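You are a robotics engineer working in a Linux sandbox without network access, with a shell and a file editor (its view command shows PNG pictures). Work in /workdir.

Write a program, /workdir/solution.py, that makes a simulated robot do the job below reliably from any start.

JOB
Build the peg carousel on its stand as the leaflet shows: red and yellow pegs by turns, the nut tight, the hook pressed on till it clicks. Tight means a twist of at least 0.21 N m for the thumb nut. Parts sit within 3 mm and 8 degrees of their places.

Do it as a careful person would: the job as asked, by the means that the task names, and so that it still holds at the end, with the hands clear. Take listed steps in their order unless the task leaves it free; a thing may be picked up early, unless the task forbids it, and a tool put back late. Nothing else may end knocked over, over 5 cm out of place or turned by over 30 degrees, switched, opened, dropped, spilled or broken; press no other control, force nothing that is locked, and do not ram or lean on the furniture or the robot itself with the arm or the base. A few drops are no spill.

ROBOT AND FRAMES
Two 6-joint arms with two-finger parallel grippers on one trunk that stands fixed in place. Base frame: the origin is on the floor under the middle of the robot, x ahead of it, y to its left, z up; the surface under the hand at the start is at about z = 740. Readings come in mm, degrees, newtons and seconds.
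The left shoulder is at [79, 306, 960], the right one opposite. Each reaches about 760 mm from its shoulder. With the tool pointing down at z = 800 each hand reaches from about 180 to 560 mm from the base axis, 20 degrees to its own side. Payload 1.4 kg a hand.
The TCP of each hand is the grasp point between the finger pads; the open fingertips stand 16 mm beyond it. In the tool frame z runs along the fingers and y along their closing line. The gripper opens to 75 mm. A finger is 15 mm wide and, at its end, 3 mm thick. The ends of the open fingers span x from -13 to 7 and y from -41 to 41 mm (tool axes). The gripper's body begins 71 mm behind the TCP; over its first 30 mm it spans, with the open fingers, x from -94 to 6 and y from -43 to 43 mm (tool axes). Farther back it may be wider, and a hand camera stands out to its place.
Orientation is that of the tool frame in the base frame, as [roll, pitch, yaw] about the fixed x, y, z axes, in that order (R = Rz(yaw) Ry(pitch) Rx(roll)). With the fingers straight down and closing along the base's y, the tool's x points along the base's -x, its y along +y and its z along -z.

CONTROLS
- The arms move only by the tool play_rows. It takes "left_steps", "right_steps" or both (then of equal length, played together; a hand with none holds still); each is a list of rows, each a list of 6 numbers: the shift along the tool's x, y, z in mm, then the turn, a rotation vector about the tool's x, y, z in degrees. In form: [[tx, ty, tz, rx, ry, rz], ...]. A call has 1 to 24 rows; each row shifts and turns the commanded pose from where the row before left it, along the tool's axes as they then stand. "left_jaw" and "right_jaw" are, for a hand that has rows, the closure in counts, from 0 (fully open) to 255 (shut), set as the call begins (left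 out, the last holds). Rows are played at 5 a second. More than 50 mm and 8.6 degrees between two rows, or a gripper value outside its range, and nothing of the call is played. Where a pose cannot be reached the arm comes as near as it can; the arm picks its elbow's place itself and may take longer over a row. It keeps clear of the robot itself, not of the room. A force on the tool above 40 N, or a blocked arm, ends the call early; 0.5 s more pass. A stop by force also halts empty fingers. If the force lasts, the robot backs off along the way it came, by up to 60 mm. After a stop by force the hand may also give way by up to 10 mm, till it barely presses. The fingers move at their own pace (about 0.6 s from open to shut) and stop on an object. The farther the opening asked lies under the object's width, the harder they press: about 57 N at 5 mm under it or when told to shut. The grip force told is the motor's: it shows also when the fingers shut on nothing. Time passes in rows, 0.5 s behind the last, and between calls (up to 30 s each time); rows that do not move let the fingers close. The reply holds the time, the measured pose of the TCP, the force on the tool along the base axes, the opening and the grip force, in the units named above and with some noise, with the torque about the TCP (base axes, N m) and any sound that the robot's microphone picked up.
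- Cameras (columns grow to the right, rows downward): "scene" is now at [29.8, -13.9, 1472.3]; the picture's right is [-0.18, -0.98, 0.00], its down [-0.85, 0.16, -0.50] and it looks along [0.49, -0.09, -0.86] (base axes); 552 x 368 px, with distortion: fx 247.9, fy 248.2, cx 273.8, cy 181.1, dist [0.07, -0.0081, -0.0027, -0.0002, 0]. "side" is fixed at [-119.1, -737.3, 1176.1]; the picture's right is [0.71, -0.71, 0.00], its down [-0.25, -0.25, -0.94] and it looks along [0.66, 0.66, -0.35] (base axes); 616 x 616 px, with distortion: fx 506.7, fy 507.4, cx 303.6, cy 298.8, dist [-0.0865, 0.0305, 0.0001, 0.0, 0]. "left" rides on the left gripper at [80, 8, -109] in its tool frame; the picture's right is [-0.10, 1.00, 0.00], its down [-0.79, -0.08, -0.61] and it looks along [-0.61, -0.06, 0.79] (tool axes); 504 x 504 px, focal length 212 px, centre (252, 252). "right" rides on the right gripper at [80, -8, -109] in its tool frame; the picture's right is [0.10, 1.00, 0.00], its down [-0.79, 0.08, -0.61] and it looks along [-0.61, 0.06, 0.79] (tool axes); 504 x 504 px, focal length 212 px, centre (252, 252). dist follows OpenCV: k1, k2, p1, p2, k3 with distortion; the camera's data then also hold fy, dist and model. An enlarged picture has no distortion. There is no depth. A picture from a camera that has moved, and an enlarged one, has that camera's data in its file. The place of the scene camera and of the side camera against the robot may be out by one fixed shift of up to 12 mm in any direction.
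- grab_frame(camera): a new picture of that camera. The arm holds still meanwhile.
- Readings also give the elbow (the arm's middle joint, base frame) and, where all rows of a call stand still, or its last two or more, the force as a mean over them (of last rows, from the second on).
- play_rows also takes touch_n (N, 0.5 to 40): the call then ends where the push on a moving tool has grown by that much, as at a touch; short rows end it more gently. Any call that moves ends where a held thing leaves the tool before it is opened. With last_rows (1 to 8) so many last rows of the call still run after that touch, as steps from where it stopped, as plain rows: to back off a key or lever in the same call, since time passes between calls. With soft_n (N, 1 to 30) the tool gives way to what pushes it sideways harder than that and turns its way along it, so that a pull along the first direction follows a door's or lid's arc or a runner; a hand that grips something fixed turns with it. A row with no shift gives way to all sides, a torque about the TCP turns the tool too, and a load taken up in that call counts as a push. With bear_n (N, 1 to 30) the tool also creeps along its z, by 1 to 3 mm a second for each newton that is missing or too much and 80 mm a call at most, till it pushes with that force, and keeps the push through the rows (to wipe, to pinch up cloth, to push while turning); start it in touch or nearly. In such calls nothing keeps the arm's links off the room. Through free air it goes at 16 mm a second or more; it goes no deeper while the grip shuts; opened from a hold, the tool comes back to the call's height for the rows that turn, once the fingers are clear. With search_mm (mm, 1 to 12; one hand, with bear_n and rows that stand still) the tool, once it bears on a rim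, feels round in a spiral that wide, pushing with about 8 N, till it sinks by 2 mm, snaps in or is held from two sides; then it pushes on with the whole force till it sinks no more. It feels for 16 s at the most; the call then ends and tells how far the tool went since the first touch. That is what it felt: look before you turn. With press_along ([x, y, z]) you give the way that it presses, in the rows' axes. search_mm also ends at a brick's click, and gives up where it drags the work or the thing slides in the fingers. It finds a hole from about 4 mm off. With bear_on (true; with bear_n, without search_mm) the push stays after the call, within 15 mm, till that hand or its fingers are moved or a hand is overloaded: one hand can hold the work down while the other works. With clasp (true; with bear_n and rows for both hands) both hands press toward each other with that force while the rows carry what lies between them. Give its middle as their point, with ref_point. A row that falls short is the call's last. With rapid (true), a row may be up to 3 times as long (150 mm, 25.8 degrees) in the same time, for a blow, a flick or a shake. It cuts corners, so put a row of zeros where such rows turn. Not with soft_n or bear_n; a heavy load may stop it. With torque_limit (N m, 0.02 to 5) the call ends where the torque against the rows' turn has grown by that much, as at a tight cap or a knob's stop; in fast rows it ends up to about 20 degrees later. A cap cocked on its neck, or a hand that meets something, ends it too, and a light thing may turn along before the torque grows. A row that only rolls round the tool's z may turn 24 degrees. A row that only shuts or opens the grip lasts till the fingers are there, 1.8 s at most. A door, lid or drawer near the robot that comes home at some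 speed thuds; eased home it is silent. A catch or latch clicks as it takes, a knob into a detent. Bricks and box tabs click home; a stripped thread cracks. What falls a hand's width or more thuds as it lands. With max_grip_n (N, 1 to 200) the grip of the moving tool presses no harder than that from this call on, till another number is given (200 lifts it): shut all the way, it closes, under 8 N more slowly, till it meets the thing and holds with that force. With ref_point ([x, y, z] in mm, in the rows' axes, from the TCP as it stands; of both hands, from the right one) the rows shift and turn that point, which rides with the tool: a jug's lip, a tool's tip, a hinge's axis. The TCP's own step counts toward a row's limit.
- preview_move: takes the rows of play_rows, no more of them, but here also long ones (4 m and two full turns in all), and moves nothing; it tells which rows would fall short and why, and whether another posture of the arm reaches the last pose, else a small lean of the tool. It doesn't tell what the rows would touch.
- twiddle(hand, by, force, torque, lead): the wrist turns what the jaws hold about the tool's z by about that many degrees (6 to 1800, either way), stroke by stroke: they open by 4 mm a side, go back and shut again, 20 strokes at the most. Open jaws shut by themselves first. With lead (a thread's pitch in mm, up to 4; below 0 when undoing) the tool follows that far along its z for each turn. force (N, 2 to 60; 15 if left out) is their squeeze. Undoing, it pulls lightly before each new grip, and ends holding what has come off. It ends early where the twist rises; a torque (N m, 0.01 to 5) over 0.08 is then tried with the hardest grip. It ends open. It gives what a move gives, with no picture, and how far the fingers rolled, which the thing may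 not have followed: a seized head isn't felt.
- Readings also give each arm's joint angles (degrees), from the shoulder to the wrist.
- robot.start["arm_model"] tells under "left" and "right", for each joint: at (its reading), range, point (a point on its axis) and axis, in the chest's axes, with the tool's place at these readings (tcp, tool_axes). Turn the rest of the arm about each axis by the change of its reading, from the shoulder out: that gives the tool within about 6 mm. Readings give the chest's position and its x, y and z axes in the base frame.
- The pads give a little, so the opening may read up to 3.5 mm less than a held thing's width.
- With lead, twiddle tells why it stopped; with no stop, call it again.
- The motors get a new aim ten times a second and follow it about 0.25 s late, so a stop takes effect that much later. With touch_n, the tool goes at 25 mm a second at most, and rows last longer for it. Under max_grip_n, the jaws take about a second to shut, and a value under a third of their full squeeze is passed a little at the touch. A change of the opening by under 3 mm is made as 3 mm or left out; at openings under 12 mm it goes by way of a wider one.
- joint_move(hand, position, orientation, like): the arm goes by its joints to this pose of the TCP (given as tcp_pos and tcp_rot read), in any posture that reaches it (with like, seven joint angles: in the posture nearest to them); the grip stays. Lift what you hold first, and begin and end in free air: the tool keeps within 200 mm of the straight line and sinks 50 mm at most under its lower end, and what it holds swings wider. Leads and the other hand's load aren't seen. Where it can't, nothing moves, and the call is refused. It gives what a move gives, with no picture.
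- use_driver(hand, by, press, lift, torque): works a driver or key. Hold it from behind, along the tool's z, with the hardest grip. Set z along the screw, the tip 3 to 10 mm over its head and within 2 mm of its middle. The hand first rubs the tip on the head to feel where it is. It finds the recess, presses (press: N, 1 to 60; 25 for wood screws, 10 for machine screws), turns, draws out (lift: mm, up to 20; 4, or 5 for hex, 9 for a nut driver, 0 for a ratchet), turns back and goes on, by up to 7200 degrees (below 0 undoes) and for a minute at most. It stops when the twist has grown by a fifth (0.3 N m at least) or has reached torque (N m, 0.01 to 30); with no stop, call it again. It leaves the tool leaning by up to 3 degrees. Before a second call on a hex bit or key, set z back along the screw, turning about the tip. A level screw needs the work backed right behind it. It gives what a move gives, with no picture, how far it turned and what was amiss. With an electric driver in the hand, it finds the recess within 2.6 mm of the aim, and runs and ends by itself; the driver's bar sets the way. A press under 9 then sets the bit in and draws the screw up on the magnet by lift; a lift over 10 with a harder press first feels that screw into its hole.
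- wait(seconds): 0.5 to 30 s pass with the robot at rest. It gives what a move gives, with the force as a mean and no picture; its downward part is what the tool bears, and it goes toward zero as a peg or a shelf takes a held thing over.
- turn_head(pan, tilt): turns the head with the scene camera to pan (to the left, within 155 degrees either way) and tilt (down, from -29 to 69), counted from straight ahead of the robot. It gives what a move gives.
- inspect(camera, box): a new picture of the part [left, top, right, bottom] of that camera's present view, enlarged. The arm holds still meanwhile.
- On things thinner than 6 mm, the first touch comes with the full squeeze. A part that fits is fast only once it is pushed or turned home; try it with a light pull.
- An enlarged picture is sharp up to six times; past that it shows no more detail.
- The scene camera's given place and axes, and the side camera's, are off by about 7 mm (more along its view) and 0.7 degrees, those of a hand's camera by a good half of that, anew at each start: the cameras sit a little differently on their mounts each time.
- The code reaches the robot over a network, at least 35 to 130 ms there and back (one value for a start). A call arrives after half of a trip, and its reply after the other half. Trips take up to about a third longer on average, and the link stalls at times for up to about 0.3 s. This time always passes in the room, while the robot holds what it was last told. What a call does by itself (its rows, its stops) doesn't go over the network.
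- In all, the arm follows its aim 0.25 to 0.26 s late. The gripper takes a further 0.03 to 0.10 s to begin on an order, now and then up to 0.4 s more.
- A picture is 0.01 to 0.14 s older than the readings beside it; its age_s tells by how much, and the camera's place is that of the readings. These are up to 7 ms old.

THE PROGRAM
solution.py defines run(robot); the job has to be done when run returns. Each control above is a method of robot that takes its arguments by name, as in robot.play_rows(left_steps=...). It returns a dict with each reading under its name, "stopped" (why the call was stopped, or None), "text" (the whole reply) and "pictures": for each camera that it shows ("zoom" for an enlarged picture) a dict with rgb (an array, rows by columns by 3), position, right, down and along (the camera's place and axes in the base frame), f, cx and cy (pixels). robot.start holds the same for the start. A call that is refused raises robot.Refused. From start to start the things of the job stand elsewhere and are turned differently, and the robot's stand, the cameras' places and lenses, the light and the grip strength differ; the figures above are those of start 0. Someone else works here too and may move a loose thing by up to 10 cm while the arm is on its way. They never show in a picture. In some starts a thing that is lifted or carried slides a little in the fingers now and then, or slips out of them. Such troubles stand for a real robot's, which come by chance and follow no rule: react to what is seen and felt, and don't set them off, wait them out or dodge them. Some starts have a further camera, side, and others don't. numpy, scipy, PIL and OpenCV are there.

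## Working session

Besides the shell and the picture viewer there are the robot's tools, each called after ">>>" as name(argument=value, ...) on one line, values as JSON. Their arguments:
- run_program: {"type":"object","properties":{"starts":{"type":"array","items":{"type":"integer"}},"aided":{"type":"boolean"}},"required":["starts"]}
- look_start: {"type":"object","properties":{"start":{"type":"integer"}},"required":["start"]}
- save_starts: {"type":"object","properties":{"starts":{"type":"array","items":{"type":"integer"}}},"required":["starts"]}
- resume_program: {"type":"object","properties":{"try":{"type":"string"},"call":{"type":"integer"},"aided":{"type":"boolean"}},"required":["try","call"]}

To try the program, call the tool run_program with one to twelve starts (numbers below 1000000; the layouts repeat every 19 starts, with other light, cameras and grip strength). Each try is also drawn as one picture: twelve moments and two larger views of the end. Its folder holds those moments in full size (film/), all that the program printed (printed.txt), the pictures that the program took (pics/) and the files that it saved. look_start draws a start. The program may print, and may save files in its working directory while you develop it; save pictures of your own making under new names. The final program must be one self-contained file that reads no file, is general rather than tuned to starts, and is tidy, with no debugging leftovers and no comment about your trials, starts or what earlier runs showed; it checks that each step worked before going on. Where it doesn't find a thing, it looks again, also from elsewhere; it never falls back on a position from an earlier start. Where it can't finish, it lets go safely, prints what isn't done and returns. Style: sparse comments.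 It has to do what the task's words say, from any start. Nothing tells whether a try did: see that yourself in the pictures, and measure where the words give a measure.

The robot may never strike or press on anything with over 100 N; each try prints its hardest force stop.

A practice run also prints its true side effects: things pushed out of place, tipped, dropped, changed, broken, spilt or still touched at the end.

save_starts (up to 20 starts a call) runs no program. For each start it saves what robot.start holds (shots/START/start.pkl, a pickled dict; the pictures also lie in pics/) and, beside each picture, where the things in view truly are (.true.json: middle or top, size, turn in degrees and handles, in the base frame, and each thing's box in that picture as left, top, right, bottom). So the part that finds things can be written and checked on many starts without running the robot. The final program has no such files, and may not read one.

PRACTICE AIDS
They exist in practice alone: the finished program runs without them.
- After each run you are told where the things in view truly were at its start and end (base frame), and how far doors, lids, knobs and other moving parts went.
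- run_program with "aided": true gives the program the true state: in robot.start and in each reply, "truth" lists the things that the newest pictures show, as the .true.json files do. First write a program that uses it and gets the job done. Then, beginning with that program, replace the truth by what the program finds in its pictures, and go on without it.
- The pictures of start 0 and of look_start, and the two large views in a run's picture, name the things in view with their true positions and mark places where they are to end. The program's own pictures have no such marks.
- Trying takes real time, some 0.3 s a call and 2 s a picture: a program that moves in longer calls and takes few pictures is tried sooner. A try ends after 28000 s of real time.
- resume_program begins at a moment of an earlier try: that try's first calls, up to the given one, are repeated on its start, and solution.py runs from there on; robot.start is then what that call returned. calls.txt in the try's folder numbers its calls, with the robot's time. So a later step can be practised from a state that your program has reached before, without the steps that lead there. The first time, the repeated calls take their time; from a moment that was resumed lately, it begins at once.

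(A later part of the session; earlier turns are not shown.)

```bash
cd /workdir; cat src/a_math.py src/b_solid.py src/c_model.py
```

```text
import copy
import time  #DBG

import cv2
import numpy as np
from scipy.optimize import least_squares
from scipy.spatial import ConvexHull
from scipy.spatial.transform import Rotation

HANDS = ('left', 'right')
OTHER = {'left': 'right', 'right': 'left'}
EX, EY, EZ = np.eye(3)


# ---------------------------------------------------------------- rigid motions

def rot(axis, deg):
    """Rotation matrix (or a stack of them) about a unit axis."""
    a = np.radians(deg)[..., None, None]
    S = np.cross(np.eye(3), axis)
    return np.eye(3) + np.sin(a) * S + (1 - np.cos(a)) * (S @ S)


def pose(R=None, p=(0, 0, 0)):
    R = np.eye(3) if R is None else np.asarray(R)
    p = np.asarray(p, float)
    T = np.zeros(np.broadcast_shapes(R.shape[:-2], p.shape[:-1]) + (4, 4))
    T[..., :3, :3], T[..., :3, 3], T[..., 3, 3] = R, p, 1
    return T


def inv(T):
    R = np.swapaxes(T[..., :3, :3], -1, -2)
    return pose(R, -(R @ T[..., :3, 3:])[..., 0])


def apply(T, P):
    P = np.asarray(P, float)
    if P.ndim == 1:
        return T[..., :3, :3] @ P + T[..., :3, 3]
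    return P @ np.swapaxes(T[..., :3, :3], -1, -2) + T[..., None, :3, 3]


def shifted(T, d):
    T = T.copy()
    T[..., :3, 3] += d
    return T


def turned(T, R, about):
    """T turned by R about a point, both given in the outer frame."""
    about = np.asarray(about, float)
    return pose(R, about - R @ about) @ T


def from_vec(v):
    v = np.asarray(v, float)
    return pose(Rotation.from_rotvec(np.radians(v[..., 3:])).as_matrix(), v[..., :3])


def to_vec(T):
    return np.concatenate([T[..., :3, 3], np.degrees(Rotation.from_matrix(T[..., :3, :3]).as_rotvec())], -1)


def gap(A, B):
    """Distance (mm) and angle (degrees) between two poses."""
    v = to_vec(inv(A) @ B)
    return np.linalg.norm(v[:3]), np.linalg.norm(v[3:])


def blend(A, B, s):
    v = to_vec(inv(A) @ B)
    return A @ from_vec(np.multiply.outer(s, v))


def unit(v):
    v = np.asarray(v, float)
    return v / np.maximum(np.linalg.norm(v, axis=-1, keepdims=True), 1e-12)


def angle(a, b):
    return np.degrees(np.arccos(np.clip(np.sum(unit(a) * unit(b), -1), -1, 1)))


def swing(a, b):
    """The smallest rotation that takes direction a to direction b."""
    axis = np.cross(a, b)
    if np.linalg.norm(axis) < 1e-9:
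        axis = np.cross(a, EX if abs(a[0]) < 0.9 else EY)
    return rot(unit(axis), angle(a, b))


def wrap(deg):
    return (np.asarray(deg) + 180) % 360 - 180


# ---------------------------------------------------------------- arm kinematics
# Joints: base turn, shoulder, elbow, wrist pitch, wrist swing (0 = straight), roll.

SHOULDER_OUT, UPPER_ARM, FOREARM, FOREARM_BEND, WRIST = 20.0, 264.0, 252.24, 13.76, 74.0
TOOL_OFFSET = np.array([44.0, 0.0, 166.3])
ARM_BASE = {'left': np.array([60.0, 300.0, 960.0]), 'right': np.array([60.0, -300.0, 960.0])}
LOW, HIGH = np.array([-120, -60, 26.0, -87, -87, -117]), np.array([120, 115, 160.0, 87, 87, 117])


def arm_chain(hand, q):
    """Tool pose and the points shoulder, elbow, wrist pitch, wrist centre."""
    q = np.asarray(q, float)
    R1 = rot(EZ, q[..., 0])
    shoulder = ARM_BASE[hand] + R1 @ (SHOULDER_OUT * EX)
    elbow = shoulder + R1 @ rot(EY, q[..., 1]) @ (UPPER_ARM * EZ)
    pitch = elbow + R1 @ rot(EY, q[..., 1] + q[..., 2] - FOREARM_BEND) @ (FOREARM * EZ)
    R4 = R1 @ rot(EY, q[..., 1] + q[..., 2] + q[..., 3])
    wrist = pitch + R4 @ (WRIST * EZ)
    R = R4 @ rot(EX, q[..., 4]) @ rot(EZ, q[..., 5])
    return pose(R, wrist + R @ TOOL_OFFSET), np.stack([shoulder, elbow, pitch, wrist], -2)


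def fk(hand, q):
    return arm_chain(hand, q)[0]


def ik(hand, T, zero=0.0):
    """Joint readings (elbow up) and the margin in degrees to the nearest limit; below 0 is out of reach."""
    R = T[..., :3, :3]
    w = T[..., :3, 3] - R @ TOOL_OFFSET - ARM_BASE[hand]
    q0 = np.degrees(np.arctan2(w[..., 1], w[..., 0]))
    M = rot(EZ, -q0) @ R
    q4 = np.degrees(np.arcsin(np.clip(-M[..., 1, 2], -1, 1)))
    q5 = np.degrees(np.arctan2(M[..., 1, 0], M[..., 1, 1]))
    total = np.arctan2(M[..., 0, 2], M[..., 2, 2])
    r = np.hypot(w[..., 0], w[..., 1]) - SHOULDER_OUT - WRIST * np.sin(total)
    z = w[..., 2] - WRIST * np.cos(total)
    d = np.hypot(r, z)
    bend = np.arccos(np.clip((d * d - UPPER_ARM ** 2 - FOREARM ** 2) / (2 * UPPER_ARM * FOREARM), -1, 1))
    q1 = np.degrees(np.arctan2(r, z) - np.arctan2(FOREARM * np.sin(bend), UPPER_ARM + FOREARM * np.cos(bend)))
    q2 = np.degrees(bend) + FOREARM_BEND
    q = np.stack([q0, q1, q2, wrap(np.degrees(total) - q1 - q2), q4, q5], -1) - zero
    margin = np.minimum(q - LOW, HIGH - q).min(-1)
    return q, np.where(d > UPPER_ARM + FOREARM, margin + UPPER_ARM + FOREARM - d, margin)


def read_pose(reply, hand):
    return pose(Rotation.from_euler('xyz', reply[hand + '_tcp_rot'], degrees=True).as_matrix(),
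                reply[hand + '_tcp_pos'])


def read_joints(reply, hand):
    a = np.array(reply[hand + '_joint angles'], float)
    s = -1 if hand == 'left' else 1
    return np.array([s * a[0], a[1], a[3], a[4], s * (a[5] - 90), s * a[6]])


def joints_told(hand, q):
    s = -1 if hand == 'left' else 1
    return [float(v) for v in (s * q[0], q[1], 0, q[2], q[3], 90 + s * q[4], s * q[5])]


# ---------------------------------------------------------------- shapes made of convex pieces

TEAL, RED, YELLOW, WHITE, BLACK, WOOD, MAT, DARK, PLAIN = range(9)


class Solid:
    """A convex piece: its bounding planes and its edges, each with the normals of its two faces."""

    def __init__(self, points, colour, crease=35.0, drawn=True):
        self.points, self.colour, self.drawn = np.asarray(points, float), colour, drawn
        hull = ConvexHull(self.points)
        eq = hull.equations
        self.planes = eq[np.unique(np.round(eq, 4), axis=0, return_index=True)[1]]
        self.low, self.high = self.points.min(0), self.points.max(0)
        self.centre = (self.low + self.high) / 2
        self.radius = np.linalg.norm(self.points - self.centre, axis=1).max()
        self.edges = []
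        for f, (corners, neighbours) in enumerate(zip(hull.simplices, hull.neighbors)):
            for k, g in enumerate(neighbours):
                cos = eq[f, :3] @ eq[g, :3]
                if g > f and cos < 0.99999:
                    self.edges.append((*np.delete(corners, k), eq[f, :3], eq[g, :3], cos < np.cos(np.radians(crease))))

    def depth(self, P):
        """Distance outside the piece (a lower bound); below 0 inside."""
        return (P @ self.planes[:, :3].T + self.planes[:, 3]).max(-1)

    def hides(self, P, eye, grow=0.0, skip=0.6):
        """Whether the piece lies between each point and the eye."""
        ray = eye - P
        length = np.linalg.norm(ray, axis=1)
        ray = ray / length[:, None]
        to_centre = self.centre - P
        t = np.clip((to_centre * ray).sum(1), 0, length)
        near = np.flatnonzero(np.linalg.norm(to_centre - ray * t[:, None], axis=1) < self.radius + 2 * max(grow, 0))
        hidden = np.zeros(len(P), bool)
        if len(near):
            out = P[near] @ self.planes[:, :3].T + self.planes[:, 3] - grow
            rate = ray[near] @ self.planes[:, :3].T
            rate[np.abs(rate) < 1e-9] = 1e-9
            hit = -out / rate
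            enter = np.where(rate < 0, hit, skip).max(1)
            leave = np.where(rate > 0, hit, length[near, None]).min(1)
            hidden[near] = leave > np.maximum(enter, skip)
        return hidden


class Shape:
    """Convex pieces and outlines drawn on them, with points spread along all edges."""

    def __init__(self, solids, outlines=(), step=1.5):
        self.solids = solids
        corners, edges = [], []
        for n, s in enumerate(solids):
            base = sum(map(len, corners))
            corners.append(s.points)
            if s.drawn:
                edges += [(base + i, base + j, a, b, sharp, s.colour, n) for i, j, a, b, sharp in s.edges]
        for ring, colour in outlines:
            base = sum(map(len, corners))
            corners.append(ring)
            normal = unit(np.cross(ring[1] - ring[0], ring[2] - ring[1]))
            edges += [(base + i, base + (i + 1) % len(ring), normal, normal, True, colour, -1) for i in range(len(ring))]
        self.corners = np.concatenate(corners)
        i, j, n1, n2, sharp, colour, owner = (np.array(v) for v in zip(*edges))
        length = np.linalg.norm(self.corners[j] - self.corners[i], axis=1)
        count = np.maximum(1, np.round(length / np.maximum(step, np.minimum(length / 40, 3 * step)))).astype(int)
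        e = np.repeat(np.arange(len(i)), count)
        t = (np.arange(len(e)) - np.repeat(np.cumsum(count) - count, count) + 0.5) / count[e]
        P = self.corners[i[e]] * (1 - t[:, None]) + self.corners[j[e]] * t[:, None]
        keep = np.ones(len(P), bool)
        for n, s in enumerate(solids):
            near = np.flatnonzero((P > s.low - 0.1).all(1) & (P < s.high + 0.1).all(1) & (owner[e] != n))
            keep[near] &= s.depth(P[near]) > np.where(colour[e[near]] == s.colour, 0.05, -0.05)
        e, self.P, self.t = e[keep], P[keep], t[keep]
        self.i, self.j, self.n1, self.n2, self.sharp, self.colour = i[e], j[e], n1[e], n2[e], sharp[e], colour[e]
        self.tangent = unit(self.corners[self.j] - self.corners[self.i])
        self.spacing, self.flat = (length / count)[e], owner[e] < 0
        self.outward = np.where(self.flat[:, None], np.cross(self.tangent, self.n1), unit(self.n1 + self.n2))
        self.low, self.high = self.corners.min(0), self.corners.max(0)
        self.centre = (self.low + self.high) / 2
        self.radius = np.linalg.norm(self.corners - self.centre, axis=1).max()

    def hides(self, P, eye, grow=0.0):
        hidden = np.zeros(len(P), bool)
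        for s in self.solids:
            hidden |= s.hides(P, eye, grow)
        return hidden


def block(x, y, z):
    return np.array([[a, b, c] for a in x for b in y for c in z], float)


def circle(radius, z, sides=24, phase=0.0, at=(0, 0)):
    a = np.radians(phase + np.arange(sides) * 360 / sides)
    return np.c_[at[0] + radius * np.cos(a), at[1] + radius * np.sin(a), np.full(sides, z)]


def lathe(profile, sides=24, phase=0.0, at=(0, 0)):
    """Corner points of a round piece from its (radius, height) pairs."""
    return np.concatenate([circle(r, z, sides, phase, at) for r, z in profile])


def rectangle(x, y, z):
    return np.array([[x[0], y[0], z], [x[1], y[0], z], [x[1], y[1], z], [x[0], y[1], z]], float)


def rounded_block(x, y, z, r):
    """A block with its edges bevelled in two steps."""
    low, high = np.array([x[0], y[0], z[0]]) + r, np.array([x[1], y[1], z[1]]) - r
    ways = unit([[1, 0, 0], [0, 1, 0], [0, 0, 1], [1, 1, 0], [1, 0, 1], [0, 1, 1]])
    return np.concatenate([np.where(s > 0, high, low) + r * ways * s for s in block(*[(-1, 1)] * 3)])


def wire(path, radius, colour):
    """A round wire along a path of (y, z) points."""
    path = np.c_[np.zeros(len(path)), path]
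    way = unit(np.diff(path, axis=0))
    way = unit(np.r_[way[:1], way[:-1] + way[1:], way[-1:]])
    a = np.radians(np.arange(12) * 30.0)[:, None]
    rings = [p + radius * (np.cos(a) * EX + np.sin(a) * np.cross(w, EX)) for p, w in zip(path, way)]
    return [Solid(np.r_[a, b], colour, crease=120) for a, b in zip(rings, rings[1:])]


# ---------------------------------------------------------------- the kit (mm)
# Kit frame: on the mat's top under the stud, x toward the leaflet, z up.

TABLE_Z, MAT_X, MAT_Y = -9.0, (-185.9, 141.8), (-387.5, 387.5)
HUB_TOP, STUD_TOP, SOCKET_RADIUS = 61.5, 111.5, 29.0
RACK_X, RACK_Y, RACK_TOP = (-55.0, -125.0), (-355.0, -185.0), 55.7
SPOKES = [30 + 60 * k for k in range(6)]
HEX = 1 / np.cos(np.pi / 6)


def make_stand():
    wood = [lathe([(49.5 * HEX, 36), (49.5 * HEX, 45.5)], 6), lathe([(25, 0), (25, 36)]),
            lathe([(3.55, 0), (3.55, 7.1)], 12, at=(20, -200))]
    for a in SPOKES:
        wood += [lathe([(7, 0), (7, 61)], 20, at=(rot(EZ, a) @ EX * 92)[:2]),
                 block((44.4, 49.5), (-17, 17), (45.5, 53.5)) @ rot(EZ, a).T]
    wood += [block((-154.5, 115), (y - 4, y + 4), (0, 12.9)) for y in (240.1, 295.1)]
    for x in RACK_X:
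        wood += [block((x + s * 6.7, x + s * 11), RACK_Y, (47.3, RACK_TOP)) for s in (-1, 1)]
        wood += [block((x - 10.6, x + 10.6), (y, y + s * 8), (0, 47.3)) for y, s in zip(RACK_Y, (1, -1))]
    return Shape([Solid(p, WOOD) for p in wood], [(rectangle(MAT_X, MAT_Y, 0), MAT)], step=2)


def make_hub():
    sockets = [(rectangle((20.8, 37.2), (-4.2, 4.2), HUB_TOP) @ rot(EZ, a).T, PLAIN) for a in SPOKES]
    stud = lathe([(4.9, HUB_TOP), (4.9, STUD_TOP - 1.3), (3.9, STUD_TOP)])
    return Shape([Solid(lathe([(43 * HEX, 45.5), (43 * HEX, HUB_TOP)], 6), TEAL), Solid(stud, WHITE, crease=60)],
                 sockets, step=1)


def make_arm():
    """x runs from the tab's middle to the eye, z = 0 is the bar's underside."""
    tab = np.r_[block((-7.7, 7.7), (-3.9, 3.9), (-9.6, 0)), rectangle((-6.9, 6.9), (-3.1, 3.1), -10.4)]
    return Shape([Solid(rounded_block((-10, 82.6), (-6, 6), (0, 11.6), 0.8), WHITE, crease=50),
                  Solid(tab, WHITE, crease=50), Solid(block((104.8, 109), (-6, 6), (0, 8)), WHITE),
                  *(Solid(block((80, 109), (s * 6, s * 10.8), (0, 8)), WHITE) for s in (-1, 1))], step=1)


def make_peg(colour):
    """z = 0 is the head's underside; the legs are wide along x."""
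    legs = np.concatenate([rectangle((-a, a), (-b, b), z) for a, b, z in
                           ((8.5, 5, 0), (8.5, 5, -20), (7.5, 5, -40.5), (3.6, 3.6, -50.2))])
    return Shape([Solid(rounded_block((-8.5, 8.5), (-10.5, 10.5), (0, 14), 1.7), colour, crease=50),
                  Solid(legs, colour)], step=1)


def make_cover():
    return Shape([Solid(lathe([(46, 0), (46, 3.2)], 48), TEAL), Solid(lathe([(15, 3.2), (15, 15.3)], 32), TEAL)],
                 [(circle(5.4, 15.3), PLAIN)], step=1)


def make_nut():
    return Shape([Solid(lathe([(14.5, 0), (14.5, 10.7)], 48), BLACK)], [(circle(6.14, 10.7), PLAIN)], step=0.7)


def make_hook():
    a = np.radians(np.linspace(-50, 200, 11))
    path = np.r_[[[0, 22.5], [0, 29.3]], np.c_[19.8 * np.cos(a), 55.1 + 19.8 * np.sin(a)]]
    return Shape([Solid(lathe([(10, 0), (10, 17.5), (5, 22.5)]), TEAL)] + wire(path, 3.65, TEAL),
                 [(circle(5.4, 0)[::-1], PLAIN)], step=1)


STAND, HUB = make_stand(), make_hub()
SHAPES = {'arm': make_arm(), 'red': make_peg(RED), 'yellow': make_peg(YELLOW), 'cover': make_cover(),
          'nut': make_nut(), 'hook': make_hook()}


# ---------------------------------------------------------------- the gripper (tool frame)

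def make_finger(side):
    """One finger with its pad at y = 0."""
    rows = [(TIP, 7, -5, 0, 2.8), (-11, 6.7, -28, 0.4, 7.8), (-41, 6.5, -64, 5, 20.5)]
    rings = [rectangle((a, b), (side * c, side * d), z) for z, a, b, c, d in rows]
    rings.append(block((6.5, -94), (side * 5, side * 25), (-49, -62)))
    return Shape([Solid(np.r_[a, b], DARK, drawn=n < 2) for n, (a, b) in enumerate(zip(rings, rings[1:]))])


TIP = 15.6
FINGERS = {side: make_finger(side) for side in (-1, 1)}
PALM = Shape([Solid(block((-90, 7), (-43, 43), (-86, -59)), DARK),
              Solid(lathe([(32, -215), (32, -86)], 12, at=(-44, 0)), DARK)])
CAMERA = Shape([Solid(block((-13, 13), (-21, 21), (-28, 0)) @ rot(EY, -37.6).T + [80, 0, -109], DARK),
                Solid(np.r_[block((-20, -10), (-14, 14), (-135, -105)), block((85, 95), (-14, 14), (-140, -118))], DARK)])


def gripper_bodies(T, width):
    return [(PALM, T)] + [(FINGERS[s], T @ pose(None, [0, s * width / 2, 0])) for s in (-1, 1)]
```

```bash
cd /workdir; cat src/d_vision.py src/e_arm.py
```

```text
# ---------------------------------------------------------------- pictures and edge fitting

def ramp(x, zero, one):
    return np.clip((x - zero) / (one - zero), 0, 1)


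def camera_pose(picture):
    u, _, vt = np.linalg.svd(np.c_[picture['right'], picture['down'], picture['along']])
    return pose(u @ vt, picture['position'])


class View:
    """A picture without distortion, with its camera's pose T in the kit frame."""

    def __init__(self, picture, T, gains=(1, 1, 1), blind=()):
        self.rgb, self.f, self.T, self.blind = picture['rgb'], picture['f'], T, list(blind)
        self.c = np.array([picture['cx'], picture['cy']]) - 0.5
        self.h, self.w = self.rgb.shape[:2]
        self.image = cv2.GaussianBlur(self.rgb.astype(np.float32), (0, 0), 0.7)
        self.balance(gains)

    def balance(self, gains):
        self.gains, self.maps = np.asarray(gains, np.float32), {}

    def project(self, C):
        return self.f * C[..., :2] / np.maximum(C[..., 2:], 1.0) + self.c

    def pixel(self, P):
        return self.project(apply(inv(self.T), P))

    def inside(self, uv, margin=3):
        return (uv > margin).all(-1) & (uv[..., 0] < self.w - 1 - margin) & (uv[..., 1] < self.h - 1 - margin)

    def ray(self, uv):
        d = (np.asarray(uv, float) - self.c) / self.f
        return np.concatenate([d, np.ones(d.shape[:-1] + (1,))], -1) @ self.T[:3, :3].T

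    def on_plane(self, uv, z):
        d = self.ray(uv)
        return self.T[:3, 3] + d * ((z - self.T[2, 3]) / np.minimum(d[..., 2:], -1e-3))

    def mat_colours(self):
        """The colours at a grid of places on the mat that no hand hides."""
        P = np.array([[x, y, 0] for x in np.linspace(*MAT_X, 42)[2:-2] for y in np.linspace(*MAT_Y, 90)[2:-2]])
        C = apply(inv(self.T), P)
        C = C[(C[:, 2] > 30) & self.inside(self.project(C))]
        C = C[~self.blocked(C)]
        u, v = np.round(self.project(C)).astype(int).T
        colours = self.image[v, u]
        return colours[np.ptp(colours * self.gains, axis=1) < 0.27 * colours.max(1)]

    def blocked(self, C, grow=1.5):
        """Which points (camera frame) the things that ride with the camera hide."""
        hidden = np.zeros(len(C), bool)
        for shape, M in self.blind:
            Mi = inv(M)
            hidden |= shape.hides(apply(Mi, C), Mi[:3, 3], grow)
        return hidden

    def share(self, colour):
        """How much each pixel looks like a material, from 0 to 1."""
        if 'hsv' not in self.maps:
            clipped = ramp(self.image.min(2, keepdims=True), 215, 250)
            hsv = cv2.cvtColor(self.image * (self.gains + (1 - self.gains) * clipped), cv2.COLOR_RGB2HSV)
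            mat = self.mat_colours()
            level = np.percentile(mat.mean(1), 45) if len(mat) > 12 else 115.0
            self.maps['hsv'] = hsv[..., 0], hsv[..., 1], hsv[..., 2], level
        if colour not in self.maps:
            h, s, v, level = self.maps['hsv']
            neutral = ramp(s, 0.24, 0.14)
            self.maps[colour] = {
                TEAL: lambda: ramp(np.abs(h - 182), 38, 26) * ramp(s, 0.2, 0.42),
                RED: lambda: ramp(np.abs(wrap(h)), 17, 11) * ramp(s, 0.3, 0.5),
                YELLOW: lambda: ramp(h, 38, 43) * ramp(h + 50 * s, 65, 72) * ramp(h, 80, 70) * ramp(s, 0.19, 0.26),
                WOOD: lambda: ramp(h, 14, 22) * ramp(h + 50 * s, 72, 65) * ramp(s + ramp(v, 190, 225) * 0.1, 0.2, 0.3),
                WHITE: lambda: ramp(s - ramp(v, 1.6 * level, 2 * level) * 0.03, 0.135, 0.085)
                * ramp(v, min(1.15 * level, 200), min(1.45 * level, 230)),
                BLACK: lambda: ramp(s, 0.45, 0.3) * (0.75 * ramp(v / level, 0.92, 0.68) + 0.25 * ramp(v / level, 0.5, 0.38)),
                DARK: lambda: ramp(s, 0.45, 0.3) * ramp(v, 1.1 * level, 0.8 * level),
                MAT: lambda: neutral * ramp(v, 1.5 * level, 1.25 * level),
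                PLAIN: lambda: np.ones_like(v),
            }[colour]().astype(np.float32)
        return self.maps[colour]

    def shaded(self, colour):
        """This view with a material's test relaxed for faces that the light doesn't reach."""
        share, view = self.share(colour), copy.copy(self)
        _, s, v, _ = self.maps['hsv']
        shade = 0.5 * ramp(s, 0.3, 0.2) * ramp(v, 45, 70) if colour == WHITE else 0.8 * ramp(v, 55, 35)
        view.maps = {**self.maps, colour: np.maximum(share, shade).astype(np.float32)}
        return view


def sample(image, uv):
    uv = uv.astype(np.float32)
    return cv2.remap(image, uv[..., 0], uv[..., 1], cv2.INTER_LINEAR, borderMode=cv2.BORDER_REPLICATE)


def visible_edges(view, shape, T, others=(), most=500):
    """Indices of the shape's edge points that the view should show, and which of them are on its outline."""
    M = inv(view.T) @ T
    eye = inv(M)[:3, 3]
    ray = unit(eye - shape.P)
    a, b = (ray * shape.n1).sum(1), (ray * shape.n2).sum(1)
    rim = (a * b < 0) | (shape.flat & (shape.colour == MAT))
    C = apply(M, shape.P)
    k = np.flatnonzero(((a * b < 0) | (shape.sharp & (a > 0.08) & (b > 0.08))) & (C[:, 2] > 25)
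                       & view.inside(view.project(C)))
    seen = np.minimum(shape.spacing[k] * view.f / C[k, 2] * np.linalg.norm(np.cross(ray[k], shape.tangent[k]), axis=1), 6)
    k = k[np.diff(np.floor(np.cumsum(seen) / max(2.0, seen.sum() / (1.4 * most))), prepend=0) > 0]
    k = k[~shape.hides(shape.P[k], eye, -0.05)]
    k = k[~view.blocked(C[k])]
    for other, To in others:
        N = inv(To) @ T
        P, e = apply(N, shape.P[k]), apply(N, eye)
        if len(k) and near_segment(other.centre, P.mean(0), e) < other.radius + np.ptp(P, axis=0).max():
            k = k[~other.hides(P, e, 0.0 if other in (STAND, HUB) else 0.3)]
    return k, rim[k]


def near_segment(p, a, b):
    t = np.clip((p - a) @ (b - a) / max((b - a) @ (b - a), 1e-9), 0, 1)
    return np.linalg.norm(a + t * (b - a) - p)


class Matches:
    """For edge points of a shape, the likeliest picture edges across them."""

    def __init__(self, view, shape, T, seen, reach):
        k, self.rim = seen
        self.view, self.P, self.reach = view, shape.P[k], reach
        self.empty = len(k) < 4
        if self.empty:
            return
        M = inv(view.T) @ T
        self.uv = view.project(apply(M, self.P))
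        t = unit(view.project(apply(M, self.P + 0.1 * shape.tangent[k])) - self.uv)
        n = np.c_[-t[:, 1], t[:, 0]]
        out = view.project(apply(M, self.P + 0.1 * shape.outward[k])) - self.uv
        self.n = n * np.where((out * n).sum(1) < 0, -1, 1)[:, None]
        step = max(0.5, reach / 16)
        pad = int(np.ceil(2.5 / step))
        s = np.arange(-round(reach / step) - pad, round(reach / step) + pad + 1) * step
        line = self.uv[:, None] + self.n[:, None] * s[:, None]
        profile = sum(sample(view.image, line + o * t[:, None]) for o in (-1.5, 0, 1.5)) / 3
        w = max(1, round(1 / step))
        slope = np.linalg.norm(np.roll(profile, -w, 1) - np.roll(profile, w, 1), axis=2) / 2
        slope *= np.clip(125 / (profile.mean(2) + 10), 1, 2.2)
        like = np.ones_like(slope)
        for colour in np.unique(shape.colour[k]):
            rows = shape.colour[k] == colour
            like[rows] = sample(view.share(colour), line[rows])
        inner, outer = np.roll(like, pad, 1), np.roll(like, -pad, 1)
        fits = np.where(self.rim[:, None], (0.12 + 0.88 * inner) * (1 - 0.55 * outer), 0.7 * (0.1 + 0.9 * inner * outer))
        before, after = np.roll(slope, 1, 1), np.roll(slope, -1, 1)
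        strength = fits * ramp(slope, 2.5, 12) * (0.6 + 0.4 * ramp(slope, 12, 45)) * ((slope >= before) & (slope > after))
        strength[:, :pad] = strength[:, -pad:] = 0
        place = s + step * np.clip(0.5 * (before - after) / np.minimum(before - 2 * slope + after, -1e-6), -1, 1)
        best = np.argsort(-strength * np.exp(-0.5 * (s / reach) ** 2), axis=1)[:, :3]
        self.offsets, self.strengths = np.take_along_axis(place, best, 1), np.take_along_axis(strength, best, 1)

    def residuals(self, M, scale):
        """Points in the camera frame, their pixel gradients, residuals and weights for the camera-from-shape pose M."""
        C = apply(M, self.P)
        d = self.offsets - ((self.view.project(C) - self.uv) * self.n).sum(1)[:, None]
        w = self.strengths / (1 + (d / scale) ** 2) ** 2
        best = w.argmax(1)[:, None]
        g = self.view.f * self.n / C[:, 2:]
        g = np.c_[g, -(g * C[:, :2]).sum(1) / C[:, 2]]
        return C, g, np.take_along_axis(d, best, 1)[:, 0], np.take_along_axis(w, best, 1)[:, 0]

    def tally(self, M):
        """How many outline points there are, and how many outline and inner points have an edge close by."""
        if self.empty:
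            return np.zeros(3)
        met = np.minimum(self.residuals(M, 1.5)[3] / 0.4, 1)
        return np.array([self.rim.sum(), met[self.rim].sum(), met[~self.rim].sum()])


def spread(shift, turn, axes=np.eye(3)):
    """Information matrix of independent errors in place (mm) and turn (degrees) along some axes."""
    R = np.kron(np.eye(2), axes[:3, :3])
    return R @ np.diag(1 / np.r_[np.broadcast_to(shift, 3), np.broadcast_to(turn, 3)].astype(float) ** 2) @ R.T


def nudged(T, x, pivot):
    return shifted(turned(T, from_vec(x)[:3, :3], pivot), x[:3])


def offset_from(T, T0, point):
    """Shift of a point of T and turn, against T0, in the outer frame's axes."""
    return np.r_[apply(T, point) - apply(T0, point), to_vec(T @ inv(T0))[3:]]


def solve_pose(groups, T, point, priors, scales, edge_error):
    """Gauss-Newton on a pose T. groups(T) yields matches, their camera-from-shape pose, the camera's pose and a sign."""
    H = np.eye(6) * 1e-6
    for scale in scales:
        pivot = apply(T, point)
        H, b = np.eye(6) * 1e-6, np.zeros(6)
        for T0, info in priors:
            H, b = H + info, b - info @ offset_from(T, T0, point)
        for m, M, camera, sign in groups(T):
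            if m.empty:
                continue
            C, g, d, w = m.residuals(M, scale)
            g = sign * g @ camera[:3, :3].T
            J = np.c_[g, np.radians(np.cross(apply(camera, C) - pivot, g))]
            w = w / (edge_error * max(scale, 0.8)) ** 2
            H, b = H + J.T @ (J * w[:, None]), b + J.T @ (w * d)
        T = nudged(T, np.linalg.solve(H, b), pivot)
    return T, H


def scales_for(reach):
    return np.maximum(np.array([0.8, 0.6, 0.4, 0.3, 0.25]) * reach, 0.7)


def fit_body(views, shape, T, priors, reaches, others=()):
    """Fit a shape's pose to views. Returns the pose, its information matrix and the support of outline and inner edges."""
    for reach in reaches:
        found = [Matches(v, shape, T, visible_edges(v, shape, T, others, 300), reach) for v in views]
        T, H = solve_pose(lambda X: [(m, inv(m.view.T) @ X, m.view.T, 1) for m in found],
                          T, shape.centre, priors, scales_for(reach), 3.0)
    tally = sum(m.tally(inv(m.view.T) @ T) for m in found)
    return T, H, tally[1:] / max(tally[0], 12)


def fit_camera(view, bodies, others, point, priors, reaches):
    """Fit a view's camera pose to bodies of known pose. Returns its information matrix and the edge support."""
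    for reach in reaches:
        found = [(Matches(view, s, T, visible_edges(view, s, T, [b for b in bodies if b[0] is not s] + list(others),
                                                    700 if s is STAND else 250), reach), T) for s, T in bodies]
        view.T, H = solve_pose(lambda X: [(m, inv(X) @ T, X, -1) for m, T in found],
                               view.T, point, priors, scales_for(reach), 3.0)
    tally = sum(m.tally(inv(view.T) @ T) for m, T in found)
    return H, tally[1] / max(tally[0], 1), tally[0]


def silhouette(view, shape, T, origin=(0, 0), size=None, scale=1.0):
    """The shape's mask in a window of the view."""
    mask = np.zeros(size or (view.h, view.w), np.uint8)
    M = inv(view.T) @ T
    for s in shape.solids:
        C = apply(M, s.points)
        if C[:, 2].min() > 5:
            uv = (view.project(C) + 0.5 - origin) * scale - 0.5
            cv2.fillConvexPoly(mask, cv2.convexHull(np.round(np.clip(uv, -4000, 4000) * 8).astype(np.int32)), 1, shift=3)
    return mask


# ---------------------------------------------------------------- one arm: calibration and motion

DEAD_BAND = np.array([0.38, 0.85, 0.5, 0.45, 0.46, 0.42])
BACKLASH = np.array([0.16, 0.03, 0.03, 0.02, 0.04, 0.02])
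STIFFNESS = np.array([1.4, 1.4, 1.4, 0.175, 0.175, 0.175])  # N m to a degree
LEAST_STEP = np.array([0.02, 0.04, 0.04, 0.05, 0.05, 0.1])
LOCAL_ERROR = np.array([1.0, 1.0, 1.0, 0.3, 0.3, 0.3])


class Calibration:
    """A Kalman filter on the joints' zeros, a shift of the base and an error that is local to a posture."""

    def __init__(self, hand):
        self.hand, self.last = hand, None
        self.x = np.zeros(15)
        self.P = np.diag(np.r_[1.0, 1.2, 1.2, 2.2, 2.0, 2.2, 12, 12, 9, LOCAL_ERROR] ** 2)
        # The readings are best in the middle of the work space, so the shift goes with the zeros.
        middle = np.array([0, 25, 85, 65, 0, 0.0])
        link = np.eye(15)
        link[6:9, :6] = -self.jacobian(middle, np.eye(4))[:3, :6]
        self.P = link @ self.P @ link.T

    def tool(self, q, kit, x=None):
        x = self.x if x is None else x
        T = fk(self.hand, q + x[:6])
        T = pose(from_vec(x[9:])[:3, :3] @ T[..., :3, :3], T[..., :3, 3] + x[6:9] + x[9:12])
        return inv(kit) @ T

    def joints(self, T, kit):
        T, x = kit @ T, self.x
        return ik(self.hand, pose(from_vec(x[9:])[:3, :3].T @ T[..., :3, :3], T[..., :3, 3] - x[6:9] - x[9:12]), x[:6])

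    def jacobian(self, q, kit):
        T = self.tool(q, kit)
        return np.array([offset_from(self.tool(q, kit, self.x + d), T, np.zeros(3)) for d in np.eye(15) * 0.01]).T * 100

    def expect(self, q, kit, drift=0.2):
        """The covariance of the tool's pose at a posture."""
        if self.last is not None:
            keep = np.r_[np.ones(9), np.full(6, np.exp(-np.abs(q - self.last) @ [8, 8, 6, 4, 3, 2] / 250))]
            self.x = self.x * keep
            self.P = self.P * np.outer(keep, keep) + np.diag((1 - keep ** 2) * np.r_[np.zeros(9), LOCAL_ERROR ** 2])
        self.P = self.P + np.diag(np.r_[np.zeros(9), drift * LOCAL_ERROR] ** 2)
        self.last = q
        J = self.jacobian(q, kit)
        return J @ self.P @ J.T

    def learn(self, q, kit, T, info):
        """Take in a tool pose that was fitted with the expected covariance as its prior."""
        J = self.jacobian(q, kit)
        S = J @ self.P @ J.T
        gain = self.P @ J.T @ np.linalg.inv(S)
        for _ in range(2):
            self.x = self.x + gain @ offset_from(T, self.tool(q, kit), np.zeros(3))
        self.P = self.P - gain @ (S - np.linalg.inv(info)) @ gain.T


class Arm:
    """Poses are true ones in the kit frame; q and aim are as the robot reads and commands them."""

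    def __init__(self, rig, hand):
        self.rig, self.hand, self.cal, self.q = rig, hand, Calibration(hand), np.zeros(6)
        self.read(rig.reply)
        self.aim = read_pose(rig.reply, hand)
        self.mount = inv(self.aim) @ camera_pose(rig.reply['pictures'][hand])
        self.lag = np.array([-DEAD_BAND, DEAD_BAND])
        self.held, self.grip, self.grade, self.gains = None, None, None, np.ones(3)

    def read(self, reply):
        motors = ik(self.hand, read_pose(reply, self.hand))[0]
        self.q = np.clip(self.q, motors - BACKLASH, motors + BACKLASH)
        self.moment = np.array(reply[self.hand + '_moment'])
        self.width, self.squeeze = reply[self.hand + '_width'], reply[self.hand + '_gripper_force']
        self.force = np.array(reply[self.hand + '_contact_force'])

    def tool(self, q=None):
        return self.cal.tool(self.q if q is None else q, self.rig.kit)

    def joints(self, T):
        return self.cal.joints(T, self.rig.kit)

    def load(self):
        """The pose of the held part."""
        return self.tool() @ inv(self.grip)

    def play(self, aims, **options):
        """Play joint aims as rows. Returns why the robot stopped, if it did."""
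        rows = []
        for T in fk(self.hand, np.array(aims)):
            v = to_vec(inv(self.aim) @ T)
            count = int(max(np.linalg.norm(v[:3]) / 48, np.linalg.norm(v[3:]) / 8.3)) + 1
            for X in blend(self.aim, T, np.arange(1, count + 1) / count):
                v = to_vec(inv(self.aim) @ X)
                rows.append([round(float(a), 1) for a in v[:3]] + [round(float(a), 2) for a in v[3:]])
                self.aim = self.aim @ from_vec(rows[-1])
        for first in range(0, len(rows), 24):
            stopped = self.rig.call('play_rows', **{self.hand + '_steps': rows[first:first + 24]}, **options)['stopped']
            if stopped:
                self.aim = fk(self.hand, self.q)
                return stopped

    def rates(self, q, point):
        """How a point of the tool shifts and turns for a degree of each joint."""
        return np.array([offset_from(self.tool(q + d), self.tool(q), point) for d in np.eye(6) * 0.01]).T * 100

    def lead(self, q, point, force):
        """How far the joints' aims must lead for a point of the tool to bear down with a force."""
        return -force * np.degrees(self.rates(q, point)[2]) / 1000 / STIFFNESS

    def follow(self, path, trust=1.0, free=True, **options):
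        """Go along joint positions, with each joint's aim ahead by its friction."""
        start, ahead = self.q, ik(self.hand, self.aim)[0] - self.q
        at, aims = start.copy(), []
        way = np.zeros(6)
        moving = np.abs(np.array(path) - start).max(0) > LEAST_STEP
        for q in path:
            step = moving & (np.abs(q - at) > LEAST_STEP)
            way, at = np.where(step, np.sign(q - at), way), np.where(step, q, at)
            lag = np.where(way > 0, self.lag[1], self.lag[0])
            taut = ahead / lag > 0.6
            aims.append(np.where(way == 0, start + 0.6 * ahead,
                                 q + np.where(taut & (np.abs(q - start) < 0.5), ahead, trust * lag)))
        stopped = self.play(aims, **options)
        if not stopped and free:
            seen = ik(self.hand, self.aim)[0] - self.q
            for side, sign in enumerate((-1, 1)):
                moved = (way == sign) & ((self.q - start) * sign > 0.15)
                new = sign * np.clip(sign * seen, 0.4 * DEAD_BAND, 1.6 * DEAD_BAND)
                self.lag[side] += np.where(moved, 0.3 * (new - self.lag[side]), 0)
        return stopped

    def line(self, T, step=6.0, **options):
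        """Go straight to a pose."""
        now = self.tool()
        far, turn = gap(now, T)
        count = int(max(far / step, turn / step * 2)) + 1
        return self.follow(self.joints(blend(now, T, np.arange(1, count + 1) / count))[0], **options)

    def settle(self, T, point=(0, 0, 0), near=(0.5, 0.5, 0.7), lean=0.8, tries=10):
        """Bring a point of the tool to where it is at pose T. Returns the error left, in tolerances."""
        scale = np.r_[near, lean, lean, lean]
        for n in range(tries + 1):
            error = offset_from(T, self.tool(), point) / scale
            if np.abs(error).max() < 1 or n == tries:
                return np.abs(error).max()
            J = self.rates(self.q, point) / scale[:, None]
            turn = np.linalg.solve(J.T @ J + np.eye(6) * 0.5, J.T @ error)
            if self.follow([self.q + turn], trust=0.8):
                return np.inf

    def jaw(self, opening, force=200):
        """Set the fingers. The aim goes slack first, so that friction keeps the arm where it is."""
        counts = int(np.clip(round(255 * (1 - opening / 75)), 0, 255))
        self.play([self.q + self.lag.mean(0)], max_grip_n=force, **{self.hand + '_jaw': counts})
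        for _ in range(3):
            if abs(self.width - opening) > 3 and self.squeeze < min(0.5 * force, 4):
                self.rig.call('wait', seconds=0.5)


class Rig:
    """The robot, with its latest readings."""

    def __init__(self, robot):
        self.robot, self.reply, self.kit, self.clicks = robot, robot.start, np.eye(4), 0
        self.arms = {hand: Arm(self, hand) for hand in HANDS}

    def call(self, name, **arguments):
        self.reply = getattr(self.robot, name)(**arguments)
        self.clicks += any(line.startswith('heard') and ('snap' in line or 'click' in line)
                           for line in self.reply['text'].splitlines())
        if 'left_tcp_pos' in self.reply:
            for arm in self.arms.values():
                arm.read(self.reply)
        return self.reply

    def picture(self, camera, box=None):
        if box is None:
            return self.call('grab_frame', camera=camera)['pictures'][camera]
        return self.call('inspect', camera=camera, box=[int(v) for v in box])['pictures']['zoom']
```

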